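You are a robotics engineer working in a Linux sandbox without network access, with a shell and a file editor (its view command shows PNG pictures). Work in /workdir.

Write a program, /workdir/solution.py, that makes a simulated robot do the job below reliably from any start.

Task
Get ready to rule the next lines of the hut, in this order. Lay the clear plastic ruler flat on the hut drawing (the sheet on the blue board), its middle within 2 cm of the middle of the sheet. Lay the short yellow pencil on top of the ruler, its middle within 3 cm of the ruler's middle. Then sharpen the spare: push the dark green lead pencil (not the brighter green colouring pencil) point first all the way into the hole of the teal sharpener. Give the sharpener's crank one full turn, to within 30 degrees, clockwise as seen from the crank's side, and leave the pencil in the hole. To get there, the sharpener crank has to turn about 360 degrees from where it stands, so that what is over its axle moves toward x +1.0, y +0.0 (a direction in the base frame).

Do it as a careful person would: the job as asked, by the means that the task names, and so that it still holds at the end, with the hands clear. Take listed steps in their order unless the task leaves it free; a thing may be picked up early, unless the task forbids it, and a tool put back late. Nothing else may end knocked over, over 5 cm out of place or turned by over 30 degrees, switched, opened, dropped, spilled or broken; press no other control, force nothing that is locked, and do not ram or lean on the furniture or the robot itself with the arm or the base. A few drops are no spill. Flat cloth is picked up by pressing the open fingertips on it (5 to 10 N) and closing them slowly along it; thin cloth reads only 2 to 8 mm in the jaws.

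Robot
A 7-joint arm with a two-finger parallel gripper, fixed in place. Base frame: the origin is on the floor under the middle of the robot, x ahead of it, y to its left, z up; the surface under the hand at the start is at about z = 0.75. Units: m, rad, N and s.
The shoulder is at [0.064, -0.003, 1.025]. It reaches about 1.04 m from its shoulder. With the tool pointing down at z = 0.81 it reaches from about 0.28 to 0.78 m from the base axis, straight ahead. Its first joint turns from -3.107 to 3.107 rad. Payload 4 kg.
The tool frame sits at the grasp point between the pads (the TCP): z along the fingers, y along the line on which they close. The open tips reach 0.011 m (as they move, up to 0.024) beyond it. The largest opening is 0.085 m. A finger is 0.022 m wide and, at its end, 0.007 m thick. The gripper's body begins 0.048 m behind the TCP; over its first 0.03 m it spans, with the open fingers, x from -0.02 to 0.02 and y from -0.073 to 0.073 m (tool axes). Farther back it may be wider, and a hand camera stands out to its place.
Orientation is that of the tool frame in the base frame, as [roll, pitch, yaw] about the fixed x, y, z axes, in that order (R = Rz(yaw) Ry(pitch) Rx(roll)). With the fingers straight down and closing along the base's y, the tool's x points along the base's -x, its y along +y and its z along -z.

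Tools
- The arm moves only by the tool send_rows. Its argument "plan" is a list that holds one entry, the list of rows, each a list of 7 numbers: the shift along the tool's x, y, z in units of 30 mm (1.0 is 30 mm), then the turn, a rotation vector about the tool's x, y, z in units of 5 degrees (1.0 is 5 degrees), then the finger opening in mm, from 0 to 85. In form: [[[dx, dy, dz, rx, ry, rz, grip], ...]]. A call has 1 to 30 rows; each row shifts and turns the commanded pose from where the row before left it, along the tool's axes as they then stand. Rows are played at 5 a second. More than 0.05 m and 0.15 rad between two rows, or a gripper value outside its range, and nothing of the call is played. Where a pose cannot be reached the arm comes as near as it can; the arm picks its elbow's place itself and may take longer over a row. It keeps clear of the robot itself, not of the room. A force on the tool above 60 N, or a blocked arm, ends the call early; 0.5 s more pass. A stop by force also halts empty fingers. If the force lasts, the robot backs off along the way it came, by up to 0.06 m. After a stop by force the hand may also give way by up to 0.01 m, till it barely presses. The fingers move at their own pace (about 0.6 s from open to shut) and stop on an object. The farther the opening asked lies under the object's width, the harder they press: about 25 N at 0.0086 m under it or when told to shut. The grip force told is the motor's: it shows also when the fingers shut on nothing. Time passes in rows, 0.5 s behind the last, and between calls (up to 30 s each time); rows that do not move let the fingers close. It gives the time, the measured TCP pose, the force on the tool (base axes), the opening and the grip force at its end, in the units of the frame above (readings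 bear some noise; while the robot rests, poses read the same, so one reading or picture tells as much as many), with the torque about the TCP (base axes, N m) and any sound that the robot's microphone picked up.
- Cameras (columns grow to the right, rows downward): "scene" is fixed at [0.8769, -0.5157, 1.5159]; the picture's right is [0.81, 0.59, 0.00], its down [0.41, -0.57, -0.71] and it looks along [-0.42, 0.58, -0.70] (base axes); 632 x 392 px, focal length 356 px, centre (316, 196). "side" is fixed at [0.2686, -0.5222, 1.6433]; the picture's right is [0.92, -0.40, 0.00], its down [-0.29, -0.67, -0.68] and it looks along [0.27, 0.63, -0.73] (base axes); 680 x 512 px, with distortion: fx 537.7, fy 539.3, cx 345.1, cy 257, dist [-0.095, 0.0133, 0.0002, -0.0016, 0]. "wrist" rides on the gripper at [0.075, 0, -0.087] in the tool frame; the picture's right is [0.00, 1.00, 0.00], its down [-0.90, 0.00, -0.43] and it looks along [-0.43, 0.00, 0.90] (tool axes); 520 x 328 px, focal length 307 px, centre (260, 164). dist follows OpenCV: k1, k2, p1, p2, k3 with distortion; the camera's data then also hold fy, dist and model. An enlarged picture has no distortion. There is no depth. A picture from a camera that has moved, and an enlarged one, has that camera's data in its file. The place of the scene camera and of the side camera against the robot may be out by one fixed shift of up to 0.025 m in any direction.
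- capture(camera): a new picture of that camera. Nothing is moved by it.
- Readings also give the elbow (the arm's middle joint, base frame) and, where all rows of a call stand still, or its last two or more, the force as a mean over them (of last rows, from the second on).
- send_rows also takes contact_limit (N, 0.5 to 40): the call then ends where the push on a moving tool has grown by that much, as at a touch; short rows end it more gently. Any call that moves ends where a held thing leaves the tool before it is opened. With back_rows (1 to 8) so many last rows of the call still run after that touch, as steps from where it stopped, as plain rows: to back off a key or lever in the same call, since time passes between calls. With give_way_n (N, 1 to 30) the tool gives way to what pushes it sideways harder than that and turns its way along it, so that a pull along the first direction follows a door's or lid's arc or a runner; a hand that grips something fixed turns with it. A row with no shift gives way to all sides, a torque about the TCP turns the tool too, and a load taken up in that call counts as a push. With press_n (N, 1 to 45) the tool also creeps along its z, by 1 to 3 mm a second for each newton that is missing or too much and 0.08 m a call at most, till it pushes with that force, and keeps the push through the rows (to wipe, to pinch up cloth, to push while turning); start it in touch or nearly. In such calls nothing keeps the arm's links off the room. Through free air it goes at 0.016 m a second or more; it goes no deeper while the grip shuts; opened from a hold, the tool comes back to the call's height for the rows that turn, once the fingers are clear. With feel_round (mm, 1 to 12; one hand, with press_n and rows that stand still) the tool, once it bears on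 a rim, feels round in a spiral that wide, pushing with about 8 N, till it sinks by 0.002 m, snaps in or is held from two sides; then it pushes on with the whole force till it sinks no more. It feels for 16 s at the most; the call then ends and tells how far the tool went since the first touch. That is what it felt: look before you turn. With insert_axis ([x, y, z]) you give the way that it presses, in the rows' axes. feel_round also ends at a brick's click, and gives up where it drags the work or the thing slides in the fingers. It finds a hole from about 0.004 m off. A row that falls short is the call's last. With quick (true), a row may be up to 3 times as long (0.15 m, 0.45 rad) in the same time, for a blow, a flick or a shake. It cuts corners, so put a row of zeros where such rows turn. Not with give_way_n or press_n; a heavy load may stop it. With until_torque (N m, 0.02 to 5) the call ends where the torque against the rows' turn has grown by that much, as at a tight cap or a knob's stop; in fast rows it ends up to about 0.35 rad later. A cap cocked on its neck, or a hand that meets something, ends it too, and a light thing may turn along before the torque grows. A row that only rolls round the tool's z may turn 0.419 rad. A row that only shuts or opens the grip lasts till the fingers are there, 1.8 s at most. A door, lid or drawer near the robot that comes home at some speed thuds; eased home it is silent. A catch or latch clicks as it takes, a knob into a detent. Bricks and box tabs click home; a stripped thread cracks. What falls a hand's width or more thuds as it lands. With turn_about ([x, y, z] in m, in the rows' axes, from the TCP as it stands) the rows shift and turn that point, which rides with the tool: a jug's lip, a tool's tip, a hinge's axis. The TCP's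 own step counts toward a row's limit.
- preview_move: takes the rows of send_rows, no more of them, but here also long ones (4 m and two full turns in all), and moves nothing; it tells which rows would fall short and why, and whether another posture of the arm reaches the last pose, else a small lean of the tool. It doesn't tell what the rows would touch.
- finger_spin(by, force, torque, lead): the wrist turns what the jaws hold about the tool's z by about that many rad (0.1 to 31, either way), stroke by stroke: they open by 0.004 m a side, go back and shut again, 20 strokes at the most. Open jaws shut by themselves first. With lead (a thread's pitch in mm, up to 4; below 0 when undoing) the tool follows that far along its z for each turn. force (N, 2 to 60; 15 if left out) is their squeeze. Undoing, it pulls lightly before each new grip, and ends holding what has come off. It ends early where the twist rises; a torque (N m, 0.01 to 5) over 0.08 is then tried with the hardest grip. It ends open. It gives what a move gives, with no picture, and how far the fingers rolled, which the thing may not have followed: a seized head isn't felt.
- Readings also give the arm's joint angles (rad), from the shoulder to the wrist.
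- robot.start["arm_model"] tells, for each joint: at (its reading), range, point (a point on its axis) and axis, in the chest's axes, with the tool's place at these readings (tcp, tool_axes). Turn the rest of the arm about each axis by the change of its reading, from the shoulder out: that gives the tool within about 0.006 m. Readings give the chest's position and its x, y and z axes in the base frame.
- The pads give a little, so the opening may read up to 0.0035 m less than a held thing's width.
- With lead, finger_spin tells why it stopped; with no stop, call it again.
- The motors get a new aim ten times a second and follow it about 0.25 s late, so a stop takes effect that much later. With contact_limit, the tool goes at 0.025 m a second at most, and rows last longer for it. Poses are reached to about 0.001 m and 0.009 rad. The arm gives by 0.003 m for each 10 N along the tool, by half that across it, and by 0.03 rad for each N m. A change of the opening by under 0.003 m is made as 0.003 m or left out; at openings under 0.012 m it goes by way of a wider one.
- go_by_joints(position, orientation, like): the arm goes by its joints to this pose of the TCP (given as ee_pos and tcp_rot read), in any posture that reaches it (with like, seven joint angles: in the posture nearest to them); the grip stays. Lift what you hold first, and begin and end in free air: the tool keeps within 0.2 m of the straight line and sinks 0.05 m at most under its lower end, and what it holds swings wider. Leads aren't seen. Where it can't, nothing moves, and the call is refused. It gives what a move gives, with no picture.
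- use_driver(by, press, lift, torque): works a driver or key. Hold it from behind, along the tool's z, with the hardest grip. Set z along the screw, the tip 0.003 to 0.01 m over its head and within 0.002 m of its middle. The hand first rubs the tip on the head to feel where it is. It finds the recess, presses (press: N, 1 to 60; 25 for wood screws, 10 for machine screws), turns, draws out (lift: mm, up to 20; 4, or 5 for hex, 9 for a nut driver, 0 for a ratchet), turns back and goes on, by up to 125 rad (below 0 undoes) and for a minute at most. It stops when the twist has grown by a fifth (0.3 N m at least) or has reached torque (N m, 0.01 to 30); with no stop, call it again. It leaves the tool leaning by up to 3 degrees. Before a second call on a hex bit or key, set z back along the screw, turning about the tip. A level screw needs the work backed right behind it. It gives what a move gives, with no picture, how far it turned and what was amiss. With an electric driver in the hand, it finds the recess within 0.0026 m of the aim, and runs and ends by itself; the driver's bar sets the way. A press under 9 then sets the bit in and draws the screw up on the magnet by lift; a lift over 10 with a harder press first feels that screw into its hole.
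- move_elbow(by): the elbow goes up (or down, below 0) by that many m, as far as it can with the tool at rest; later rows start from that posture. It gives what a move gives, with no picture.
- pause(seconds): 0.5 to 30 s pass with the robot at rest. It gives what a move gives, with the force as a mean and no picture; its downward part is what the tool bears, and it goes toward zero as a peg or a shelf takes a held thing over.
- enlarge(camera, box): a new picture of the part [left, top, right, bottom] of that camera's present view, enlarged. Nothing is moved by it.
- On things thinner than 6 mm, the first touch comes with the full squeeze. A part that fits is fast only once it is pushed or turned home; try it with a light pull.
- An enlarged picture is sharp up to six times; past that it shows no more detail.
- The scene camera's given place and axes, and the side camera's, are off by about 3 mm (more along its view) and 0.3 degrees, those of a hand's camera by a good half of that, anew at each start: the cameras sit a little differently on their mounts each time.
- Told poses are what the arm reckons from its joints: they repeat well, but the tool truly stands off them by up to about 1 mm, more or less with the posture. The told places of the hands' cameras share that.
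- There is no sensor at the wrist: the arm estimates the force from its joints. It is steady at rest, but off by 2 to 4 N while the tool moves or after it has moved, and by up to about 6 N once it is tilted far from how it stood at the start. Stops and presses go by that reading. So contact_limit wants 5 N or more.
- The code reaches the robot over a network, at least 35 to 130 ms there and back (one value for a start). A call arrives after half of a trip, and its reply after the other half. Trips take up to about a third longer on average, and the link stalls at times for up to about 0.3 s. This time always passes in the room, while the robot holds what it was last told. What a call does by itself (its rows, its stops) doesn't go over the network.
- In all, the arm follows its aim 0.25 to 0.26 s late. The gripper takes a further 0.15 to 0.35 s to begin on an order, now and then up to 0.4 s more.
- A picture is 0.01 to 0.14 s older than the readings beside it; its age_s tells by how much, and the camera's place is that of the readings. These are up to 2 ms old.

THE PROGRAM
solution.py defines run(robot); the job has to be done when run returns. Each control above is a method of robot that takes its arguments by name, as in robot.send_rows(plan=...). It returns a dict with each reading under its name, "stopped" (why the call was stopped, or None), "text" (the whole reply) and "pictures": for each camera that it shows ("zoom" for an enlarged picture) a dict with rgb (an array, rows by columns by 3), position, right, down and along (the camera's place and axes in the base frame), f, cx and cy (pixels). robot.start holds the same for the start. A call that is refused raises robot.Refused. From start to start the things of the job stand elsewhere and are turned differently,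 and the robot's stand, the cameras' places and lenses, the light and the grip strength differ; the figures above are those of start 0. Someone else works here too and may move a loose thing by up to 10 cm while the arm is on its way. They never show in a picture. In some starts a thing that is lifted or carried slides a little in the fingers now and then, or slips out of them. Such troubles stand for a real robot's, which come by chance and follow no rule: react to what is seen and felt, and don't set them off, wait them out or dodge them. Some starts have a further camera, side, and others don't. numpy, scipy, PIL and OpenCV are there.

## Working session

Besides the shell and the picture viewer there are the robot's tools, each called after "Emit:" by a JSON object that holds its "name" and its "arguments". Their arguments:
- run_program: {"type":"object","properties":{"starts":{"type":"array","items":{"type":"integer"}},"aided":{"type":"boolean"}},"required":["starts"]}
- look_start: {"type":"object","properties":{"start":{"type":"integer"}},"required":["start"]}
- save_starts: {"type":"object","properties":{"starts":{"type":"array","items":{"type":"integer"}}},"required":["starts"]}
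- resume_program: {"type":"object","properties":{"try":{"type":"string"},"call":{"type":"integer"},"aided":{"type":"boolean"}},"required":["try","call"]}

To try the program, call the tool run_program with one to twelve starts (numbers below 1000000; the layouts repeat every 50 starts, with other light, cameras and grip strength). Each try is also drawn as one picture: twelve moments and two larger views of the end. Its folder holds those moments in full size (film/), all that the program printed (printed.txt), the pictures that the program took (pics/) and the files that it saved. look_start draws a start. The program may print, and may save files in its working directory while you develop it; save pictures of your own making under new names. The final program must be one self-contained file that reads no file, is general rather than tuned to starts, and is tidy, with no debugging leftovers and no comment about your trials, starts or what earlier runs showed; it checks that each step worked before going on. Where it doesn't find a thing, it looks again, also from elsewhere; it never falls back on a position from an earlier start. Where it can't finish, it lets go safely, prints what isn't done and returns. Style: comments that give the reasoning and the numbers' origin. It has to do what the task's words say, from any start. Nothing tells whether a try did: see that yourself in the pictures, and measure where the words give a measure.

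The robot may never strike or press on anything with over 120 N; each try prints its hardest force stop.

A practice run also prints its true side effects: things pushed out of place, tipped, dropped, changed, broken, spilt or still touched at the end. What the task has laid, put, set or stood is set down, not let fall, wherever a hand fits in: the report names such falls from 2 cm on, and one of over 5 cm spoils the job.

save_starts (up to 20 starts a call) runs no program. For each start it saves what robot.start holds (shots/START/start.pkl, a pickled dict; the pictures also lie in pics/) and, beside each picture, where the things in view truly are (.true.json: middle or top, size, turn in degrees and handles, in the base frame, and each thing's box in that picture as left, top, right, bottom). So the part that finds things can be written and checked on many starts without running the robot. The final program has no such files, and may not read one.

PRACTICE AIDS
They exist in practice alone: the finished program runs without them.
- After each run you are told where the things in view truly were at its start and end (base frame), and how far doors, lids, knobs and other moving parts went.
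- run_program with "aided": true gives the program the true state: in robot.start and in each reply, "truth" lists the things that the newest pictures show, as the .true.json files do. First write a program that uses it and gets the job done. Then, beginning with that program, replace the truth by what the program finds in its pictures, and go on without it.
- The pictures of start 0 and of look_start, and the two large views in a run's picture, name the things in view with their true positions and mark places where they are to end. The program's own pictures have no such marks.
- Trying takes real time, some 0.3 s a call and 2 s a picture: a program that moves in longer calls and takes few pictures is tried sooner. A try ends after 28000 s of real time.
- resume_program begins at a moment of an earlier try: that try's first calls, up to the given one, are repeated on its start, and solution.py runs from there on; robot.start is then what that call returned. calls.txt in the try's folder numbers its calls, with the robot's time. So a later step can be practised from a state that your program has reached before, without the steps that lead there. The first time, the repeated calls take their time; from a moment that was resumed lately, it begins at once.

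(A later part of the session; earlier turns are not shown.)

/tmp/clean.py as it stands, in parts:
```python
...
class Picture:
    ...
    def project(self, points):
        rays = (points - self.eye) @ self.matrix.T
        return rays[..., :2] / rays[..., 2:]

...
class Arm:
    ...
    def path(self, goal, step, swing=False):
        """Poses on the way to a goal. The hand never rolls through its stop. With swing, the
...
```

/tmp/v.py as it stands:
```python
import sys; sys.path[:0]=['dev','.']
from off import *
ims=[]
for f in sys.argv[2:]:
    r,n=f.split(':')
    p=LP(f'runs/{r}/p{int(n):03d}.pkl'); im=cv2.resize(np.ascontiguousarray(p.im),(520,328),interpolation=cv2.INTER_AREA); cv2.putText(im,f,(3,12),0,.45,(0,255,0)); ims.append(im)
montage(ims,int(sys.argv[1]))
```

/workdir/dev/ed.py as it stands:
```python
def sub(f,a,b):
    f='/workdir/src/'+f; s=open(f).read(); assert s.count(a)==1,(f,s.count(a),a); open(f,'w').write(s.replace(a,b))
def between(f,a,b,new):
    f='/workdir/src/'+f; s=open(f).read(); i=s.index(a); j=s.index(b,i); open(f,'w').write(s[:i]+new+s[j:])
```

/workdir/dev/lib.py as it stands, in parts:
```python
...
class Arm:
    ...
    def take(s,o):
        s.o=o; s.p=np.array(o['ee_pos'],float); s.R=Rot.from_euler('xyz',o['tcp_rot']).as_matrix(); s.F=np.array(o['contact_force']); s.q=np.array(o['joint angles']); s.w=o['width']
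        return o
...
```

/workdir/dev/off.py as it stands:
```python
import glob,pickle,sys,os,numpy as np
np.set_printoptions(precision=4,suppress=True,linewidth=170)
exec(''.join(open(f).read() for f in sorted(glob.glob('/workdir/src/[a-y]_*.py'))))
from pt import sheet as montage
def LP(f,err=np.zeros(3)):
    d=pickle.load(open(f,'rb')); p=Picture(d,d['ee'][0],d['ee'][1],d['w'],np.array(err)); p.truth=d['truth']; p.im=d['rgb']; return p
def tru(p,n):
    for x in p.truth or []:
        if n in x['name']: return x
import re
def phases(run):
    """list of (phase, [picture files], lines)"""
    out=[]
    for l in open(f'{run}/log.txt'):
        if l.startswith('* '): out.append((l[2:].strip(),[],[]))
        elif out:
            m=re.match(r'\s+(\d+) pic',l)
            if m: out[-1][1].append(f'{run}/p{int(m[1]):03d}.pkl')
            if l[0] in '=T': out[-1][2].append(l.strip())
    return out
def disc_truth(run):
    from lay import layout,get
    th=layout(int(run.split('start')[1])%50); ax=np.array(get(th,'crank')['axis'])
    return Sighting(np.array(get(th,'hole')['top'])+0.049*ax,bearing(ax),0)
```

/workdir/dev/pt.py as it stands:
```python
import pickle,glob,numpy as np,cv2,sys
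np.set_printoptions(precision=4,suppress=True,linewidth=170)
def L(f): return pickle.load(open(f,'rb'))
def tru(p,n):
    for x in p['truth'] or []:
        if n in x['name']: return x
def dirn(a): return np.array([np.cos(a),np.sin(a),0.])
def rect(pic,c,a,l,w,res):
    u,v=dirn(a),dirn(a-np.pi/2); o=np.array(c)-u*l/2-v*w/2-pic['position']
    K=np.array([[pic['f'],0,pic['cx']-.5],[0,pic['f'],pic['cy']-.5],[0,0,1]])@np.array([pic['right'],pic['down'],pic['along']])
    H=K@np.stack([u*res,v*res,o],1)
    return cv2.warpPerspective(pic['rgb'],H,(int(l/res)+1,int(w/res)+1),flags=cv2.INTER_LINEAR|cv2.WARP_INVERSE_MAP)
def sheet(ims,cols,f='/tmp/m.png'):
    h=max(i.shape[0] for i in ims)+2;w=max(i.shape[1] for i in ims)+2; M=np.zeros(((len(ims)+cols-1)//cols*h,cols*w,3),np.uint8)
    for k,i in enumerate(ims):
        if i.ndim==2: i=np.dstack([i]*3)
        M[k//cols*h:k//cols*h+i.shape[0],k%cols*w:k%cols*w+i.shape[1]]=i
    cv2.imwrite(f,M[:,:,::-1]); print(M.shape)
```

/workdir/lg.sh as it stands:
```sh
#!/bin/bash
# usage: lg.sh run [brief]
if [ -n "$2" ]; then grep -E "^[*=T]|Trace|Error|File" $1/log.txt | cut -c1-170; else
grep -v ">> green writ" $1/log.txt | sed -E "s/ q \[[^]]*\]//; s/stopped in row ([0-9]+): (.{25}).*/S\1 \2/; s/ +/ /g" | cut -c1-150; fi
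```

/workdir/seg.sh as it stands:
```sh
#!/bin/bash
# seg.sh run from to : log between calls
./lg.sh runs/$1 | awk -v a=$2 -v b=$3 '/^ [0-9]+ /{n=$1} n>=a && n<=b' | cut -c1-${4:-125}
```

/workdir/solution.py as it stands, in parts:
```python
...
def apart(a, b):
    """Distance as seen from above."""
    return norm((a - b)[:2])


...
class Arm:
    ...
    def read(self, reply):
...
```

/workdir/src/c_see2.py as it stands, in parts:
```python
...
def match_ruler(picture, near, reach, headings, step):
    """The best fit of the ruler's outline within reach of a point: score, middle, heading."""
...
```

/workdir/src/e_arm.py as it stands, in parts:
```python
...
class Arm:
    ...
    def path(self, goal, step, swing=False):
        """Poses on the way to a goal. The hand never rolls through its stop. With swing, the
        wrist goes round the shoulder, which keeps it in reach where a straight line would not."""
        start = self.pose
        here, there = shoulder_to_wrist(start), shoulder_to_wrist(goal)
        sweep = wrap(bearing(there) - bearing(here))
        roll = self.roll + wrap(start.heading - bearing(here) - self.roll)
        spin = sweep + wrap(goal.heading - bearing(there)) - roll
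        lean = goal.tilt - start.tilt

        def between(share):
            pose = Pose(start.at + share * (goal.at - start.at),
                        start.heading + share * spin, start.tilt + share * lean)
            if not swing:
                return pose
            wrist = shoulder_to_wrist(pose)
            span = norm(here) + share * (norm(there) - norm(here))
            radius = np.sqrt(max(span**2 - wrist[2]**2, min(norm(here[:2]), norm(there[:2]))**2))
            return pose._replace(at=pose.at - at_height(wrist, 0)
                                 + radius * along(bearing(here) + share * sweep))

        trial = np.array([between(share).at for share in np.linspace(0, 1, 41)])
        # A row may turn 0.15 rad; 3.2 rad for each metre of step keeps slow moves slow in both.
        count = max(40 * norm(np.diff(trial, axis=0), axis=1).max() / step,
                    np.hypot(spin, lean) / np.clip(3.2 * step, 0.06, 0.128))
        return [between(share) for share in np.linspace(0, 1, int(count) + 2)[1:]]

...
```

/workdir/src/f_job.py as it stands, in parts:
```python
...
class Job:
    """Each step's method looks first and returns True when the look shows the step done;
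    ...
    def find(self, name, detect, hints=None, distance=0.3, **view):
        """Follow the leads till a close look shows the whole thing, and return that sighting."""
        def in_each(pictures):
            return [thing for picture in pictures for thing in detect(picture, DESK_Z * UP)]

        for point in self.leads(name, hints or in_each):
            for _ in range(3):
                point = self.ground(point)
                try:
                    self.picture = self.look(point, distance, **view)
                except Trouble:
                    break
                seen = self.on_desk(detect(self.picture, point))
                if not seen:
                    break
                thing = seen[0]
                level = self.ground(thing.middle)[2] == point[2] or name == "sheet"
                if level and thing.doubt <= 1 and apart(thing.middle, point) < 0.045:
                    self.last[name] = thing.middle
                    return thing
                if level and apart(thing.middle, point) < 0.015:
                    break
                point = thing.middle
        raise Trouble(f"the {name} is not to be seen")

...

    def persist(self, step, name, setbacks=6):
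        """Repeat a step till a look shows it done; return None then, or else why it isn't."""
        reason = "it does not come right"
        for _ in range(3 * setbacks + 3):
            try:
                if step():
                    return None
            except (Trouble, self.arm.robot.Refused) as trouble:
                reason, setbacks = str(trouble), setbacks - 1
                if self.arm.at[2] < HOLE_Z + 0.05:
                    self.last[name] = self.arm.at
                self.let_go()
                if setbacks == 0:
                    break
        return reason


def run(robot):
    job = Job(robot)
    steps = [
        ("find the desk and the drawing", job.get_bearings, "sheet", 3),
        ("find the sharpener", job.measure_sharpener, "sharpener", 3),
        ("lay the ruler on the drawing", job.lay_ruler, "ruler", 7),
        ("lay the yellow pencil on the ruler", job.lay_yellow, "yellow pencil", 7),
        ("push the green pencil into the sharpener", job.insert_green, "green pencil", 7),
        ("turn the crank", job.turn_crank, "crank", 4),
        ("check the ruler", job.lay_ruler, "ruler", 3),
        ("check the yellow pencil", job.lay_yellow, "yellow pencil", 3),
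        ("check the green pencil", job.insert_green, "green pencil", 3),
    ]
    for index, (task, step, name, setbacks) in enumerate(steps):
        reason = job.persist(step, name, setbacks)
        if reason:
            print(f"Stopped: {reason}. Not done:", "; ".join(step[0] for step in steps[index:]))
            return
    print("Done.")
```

```bash
cd /workdir; ./seg.sh 042_start343 47 64 120; python /tmp/v.py 2 042_start343:55 042_start343:60
```

```text
 47 83s send 1 [0.1697 0.3856 0.7691] F [0 0 2] w 28.0 
 48 85s send 6 [0.1699 0.3855 0.8101] F [-2 0 0] w 28.0 
 49 88s send 13 [0.4385 0.3991 0.8087] F [-2 0 0] w 28.0 
 50 90s send 5 [0.5406 0.3986 0.8107] F [-2 0 0] w 0.0 S5 the held thing left the t
TROUBLE it slipped out of the fingers
* let_go
 51 91s send 1 [0.5406 0.3985 0.8109] F [-2 0 1] w 8.1 
 52 92s send 4 [0.54 0.3986 0.8361] F [-1 -1 0] w 8.1 
 53 93s send 2 [0.5402 0.3988 0.8655] F [-3 -1 -1] w 8.1 
* lay_ruler
 54 95s send 5 [0.4474 0.3216 0.8864] F [-1 0 2] w 85.1 
 55 97s send 6 [0.4957 0.3613 0.9567] F [ 0 0 -1] w 85.1 
 56 pic
= find ruler [0.5711 0.3971 0.764 ] -1.0 doubt 0.77
 57 100s send 6 [0.4783 0.3054 1.151 ] F [-1 -1 1] w 85.1 
 58 pic
= find sheet [0.606 0.3985 0.763 ] 90.0 doubt 0.21
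TROUBLE the ruler fell where it cannot be taken
* let_go
* lay_ruler
 59 102s send 6 [0.5185 0.3555 0.9552] F [-2 1 2] w 85.1 
 60 pic
= find ruler [0.5981 0.3966 0.764 ] 0.5 doubt 0.57
 61 105s send 6 [0.4798 0.3066 1.1519] F [0 0 0] w 85.1 
 62 pic
= find sheet [0.6062 0.3986 0.763 ] 90.0 doubt 0.21
* lay_yellow
 63 109s send 10 [0.3476 0.551 0.9475] F [-2 0 0] w 85.1 
 64 pic
= find yellow pencil [0.3706 0.5878 0.7535] 89.9 doubt 0.49
* take_pencilTraceback (most recent call last):
  File "/tmp/v.py", line 6, in <module>
    p=LP(f'runs/{r}/p{int(n):03d}.pkl'); im=cv2.resize(np.ascontiguousarray(p.im),(520,328),interpolation=cv2.INTER_AREA); cv2.putText(im,f,(3,12),0,.45,(0,255,0)); ims.append(im)
  File "/workdir/dev/off.py", line 6, in LP
    d=pickle.load(open(f,'rb')); p=Picture(d,d['ee'][0],d['ee'][1],d['w'],np.array(err)); p.truth=d['truth']; p.im=d['rgb']; return p
                  ~~~~^^^^^^^^
FileNotFoundError: [Errno 2] No such file or directory: 'runs/042_start343/p055.pkl'
```

```bash
cd /workdir; cat > /tmp/f.py <<'EOF'
import sys; sys.path[:0]=['dev','.']
from off import *
ims=[]
for n in (56,60):
    p=LP(f'runs/042_start343/p{n:03d}.pkl'); im=np.ascontiguousarray(p.im).copy()
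    for x,c in ((0.5711,(255,0,0)),(0.5981,(0,200,0))):
        for s in (-1,1):
            q=p.project(np.array([x+s*.078,0.397+.022,0.764])); cv2.circle(im,tuple(q.astype(int).tolist()),3,c,-1)
    ims.append(cv2.resize(im,(620,391),interpolation=cv2.INTER_AREA))
    print([round(float(match_ruler(p,np.array([x,0.397,0.764]),0.003,radians([-1,-.5,0,.5,1]),0.0005)[0]),1) for x in np.arange(0.565,0.612,0.004)])
    print([round(float(match_ruler(p,np.array([x,0.397,0.764]),0.003,radians([-2,.5]),0.001)[0]),1) for x in np.arange(0.565,0.612,0.004)])
montage(ims,2)
EOF
python /tmp/f.py
```

```text
[6.0, 6.4, 6.4, 6.2, 5.8, 5.4, 5.4, 6.7, 6.7, 6.1, 5.1, 5.1]
[6.2, 6.6, 6.6, 5.7, 5.7, 5.6, 5.4, 6.6, 6.6, 6.2, 5.0, 5.0]
[6.0, 6.4, 6.4, 6.1, 5.9, 6.4, 6.7, 8.3, 8.9, 8.6, 6.3, 6.3]
[6.1, 6.3, 6.3, 6.1, 5.9, 6.4, 6.4, 8.5, 9.0, 9.0, 6.1, 6.2]
(393, 1244, 3)
```

View /tmp/m.png

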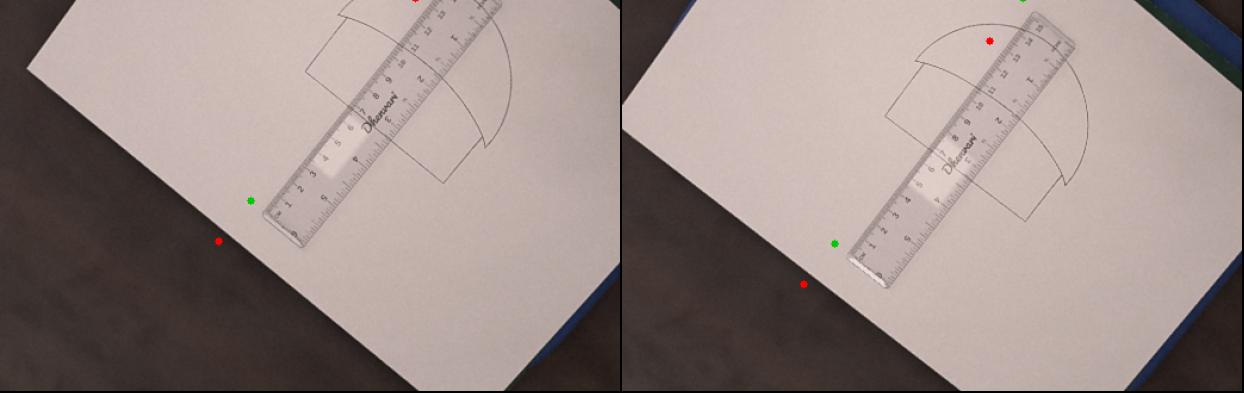

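```bash
cd /workdir; cat > /tmp/e4.py <<'EOF'
import sys; sys.path.insert(0,'/workdir/dev')
from ed import *
sub('f_job.py',"""                if level and thing.doubt <= 1 and apart(thing.middle, point) < 0.045:
""","""                # Farther from the picture's middle, one end may be cut off by the frame.
                if level and thing.doubt <= 1 and apart(thing.middle, point) < 0.025:
""")
sub('f_job.py',"""    print("Done.")
""","""    ruler_off = 1000 * apart(job.ruler.middle, job.sheet.middle)
    pencil_off = 1000 * apart(job.last["yellow pencil"], job.ruler.middle)
    print(f"Done. The ruler lies {ruler_off:.0f} mm from the sheet's middle and the yellow pencil "
          f"{pencil_off:.0f} mm from the ruler's; the green pencil is all the way in and the "
          f"crank has turned {np.degrees(job.cranked):.0f} degrees.")
""")
EOF
python /tmp/e4.py; cat > clean.sh <<'EOF'
#!/bin/bash
cd /workdir; cat src/[a-y]_*.py | python -c "import sys; open('solution.py','w').write(sys.stdin.read().rstrip()+'\n')"; python -m py_compile solution.py && wc -l solution.py
EOF
chmod +x clean.sh; ./clean.sh; python - <<'EOF'
import ast,re
s=open('/workdir/solution.py').read(); t=ast.parse(s)
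used={n.id for n in ast.walk(t) if isinstance(n,ast.Name) and isinstance(n.ctx,ast.Load)}|{n.attr for n in ast.walk(t) if isinstance(n,ast.Attribute) and isinstance(n.ctx,ast.Load)}
for n in ast.walk(t):
    if isinstance(n,(ast.FunctionDef,ast.ClassDef)) and n.name not in used and not n.name.startswith('__'): print('unused def',n.name)
    if isinstance(n,ast.Name) and isinstance(n.ctx,ast.Store) and n.id not in used and n.id!='_': print('unused name',n.id,n.lineno)
    if isinstance(n,ast.Attribute) and isinstance(n.ctx,ast.Store) and n.attr not in used: print('unused attr',n.attr)
    if isinstance(n,ast.FunctionDef):
        loc={m.id for m in ast.walk(n) if isinstance(m,ast.Name) and isinstance(m.ctx,ast.Load)}
        for a in n.args.args:
            if a.arg not in loc and a.arg not in('self','_'): print('unused arg',n.name,a.arg)
        for m in ast.walk(n):
            if isinstance(m,ast.Name) and isinstance(m.ctx,ast.Store) and m.id not in loc and m.id!='_': print('unused local',n.name,m.id)
print([i+1 for i,l in enumerate(s.split('\n')) if len(l)>100 or l!=l.rstrip()], 'blank3' if '\n\n\n\n' in s else '')
print(re.findall(r'(?i)\b(?:open\(|pickle|truth|debug|tried|earlier|trial\w*|start \d+)',s))
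EOF
sed -n '/^def run/,$p' solution.py
```

```text
1382 solution.py
unused local run task
unused name task 1373
[] 
['trial', 'trial']
def run(robot):
    job = Job(robot)
    steps = [
        ("find the desk and the drawing", job.get_bearings, "sheet", 3),
        ("find the sharpener", job.measure_sharpener, "sharpener", 3),
        ("lay the ruler on the drawing", job.lay_ruler, "ruler", 7),
        ("lay the yellow pencil on the ruler", job.lay_yellow, "yellow pencil", 7),
        ("push the green pencil into the sharpener", job.insert_green, "green pencil", 7),
        ("turn the crank", job.turn_crank, "crank", 4),
        ("check the ruler", job.lay_ruler, "ruler", 3),
        ("check the yellow pencil", job.lay_yellow, "yellow pencil", 3),
        ("check the green pencil", job.insert_green, "green pencil", 3),
    ]
    for index, (task, step, name, setbacks) in enumerate(steps):
        reason = job.persist(step, name, setbacks)
        if reason:
            print(f"Stopped: {reason}. Not done:", "; ".join(step[0] for step in steps[index:]))
            return
    ruler_off = 1000 * apart(job.ruler.middle, job.sheet.middle)
    pencil_off = 1000 * apart(job.last["yellow pencil"], job.ruler.middle)
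    print(f"Done. The ruler lies {ruler_off:.0f} mm from the sheet's middle and the yellow pencil "
          f"{pencil_off:.0f} mm from the ruler's; the green pencil is all the way in and the "
          f"crank has turned {np.degrees(job.cranked):.0f} degrees.")
```

```bash
cd /workdir; cat > /tmp/e5.py <<'EOF'
import sys; sys.path.insert(0,'/workdir/dev')
from ed import *
sub('e_arm.py',"trial = np.array(","samples = np.array(")
sub('e_arm.py',"np.diff(trial, axis=0)","np.diff(samples, axis=0)")
sub('f_job.py',"""    job = Job(robot)
    steps = [
""","""    job = Job(robot)
    # What to do, how, to which thing, and how many setbacks to take. The last three look
    # again at what was done before, so that it still holds at the end.
    steps = [
""")
sub('f_job.py',"""    for index, (task, step, name, setbacks) in enumerate(steps):
        reason = job.persist(step, name, setbacks)
        if reason:
            print(f"Stopped: {reason}. Not done:", "; ".join(step[0] for step in steps[index:]))
""","""    for index, (_, step, name, setbacks) in enumerate(steps):
        reason = job.persist(step, name, setbacks)
        if reason:
            print(f"Stopped: {reason}. Not done:", "; ".join(task for task, *_ in steps[index:]))
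""")
sub('f_job.py',"def persist(self, step, name, setbacks=6):","def persist(self, step, name, setbacks):")
EOF
python /tmp/e5.py; ./clean.sh; awk 'length>100' solution.py; grep -c -E "Spy|pickle|log\.txt" solution.py; cp solution.py final_candidate.py; python -c "
import random; r=random.SystemRandom(); L=r.sample(range(50),24); S=[50*r.randrange(20,19000)+l for l in L]; print(S[:12]); print(S[12:])"
```

```text
1384 solution.py
0
[889766, 18881, 458253, 251427, 583352, 375805, 517459, 292856, 231104, 833211, 692637, 124920]
[293418, 42993, 148192, 36836, 409140, 153415, 766832, 656985, 49973, 803262, 530113, 903945]
```

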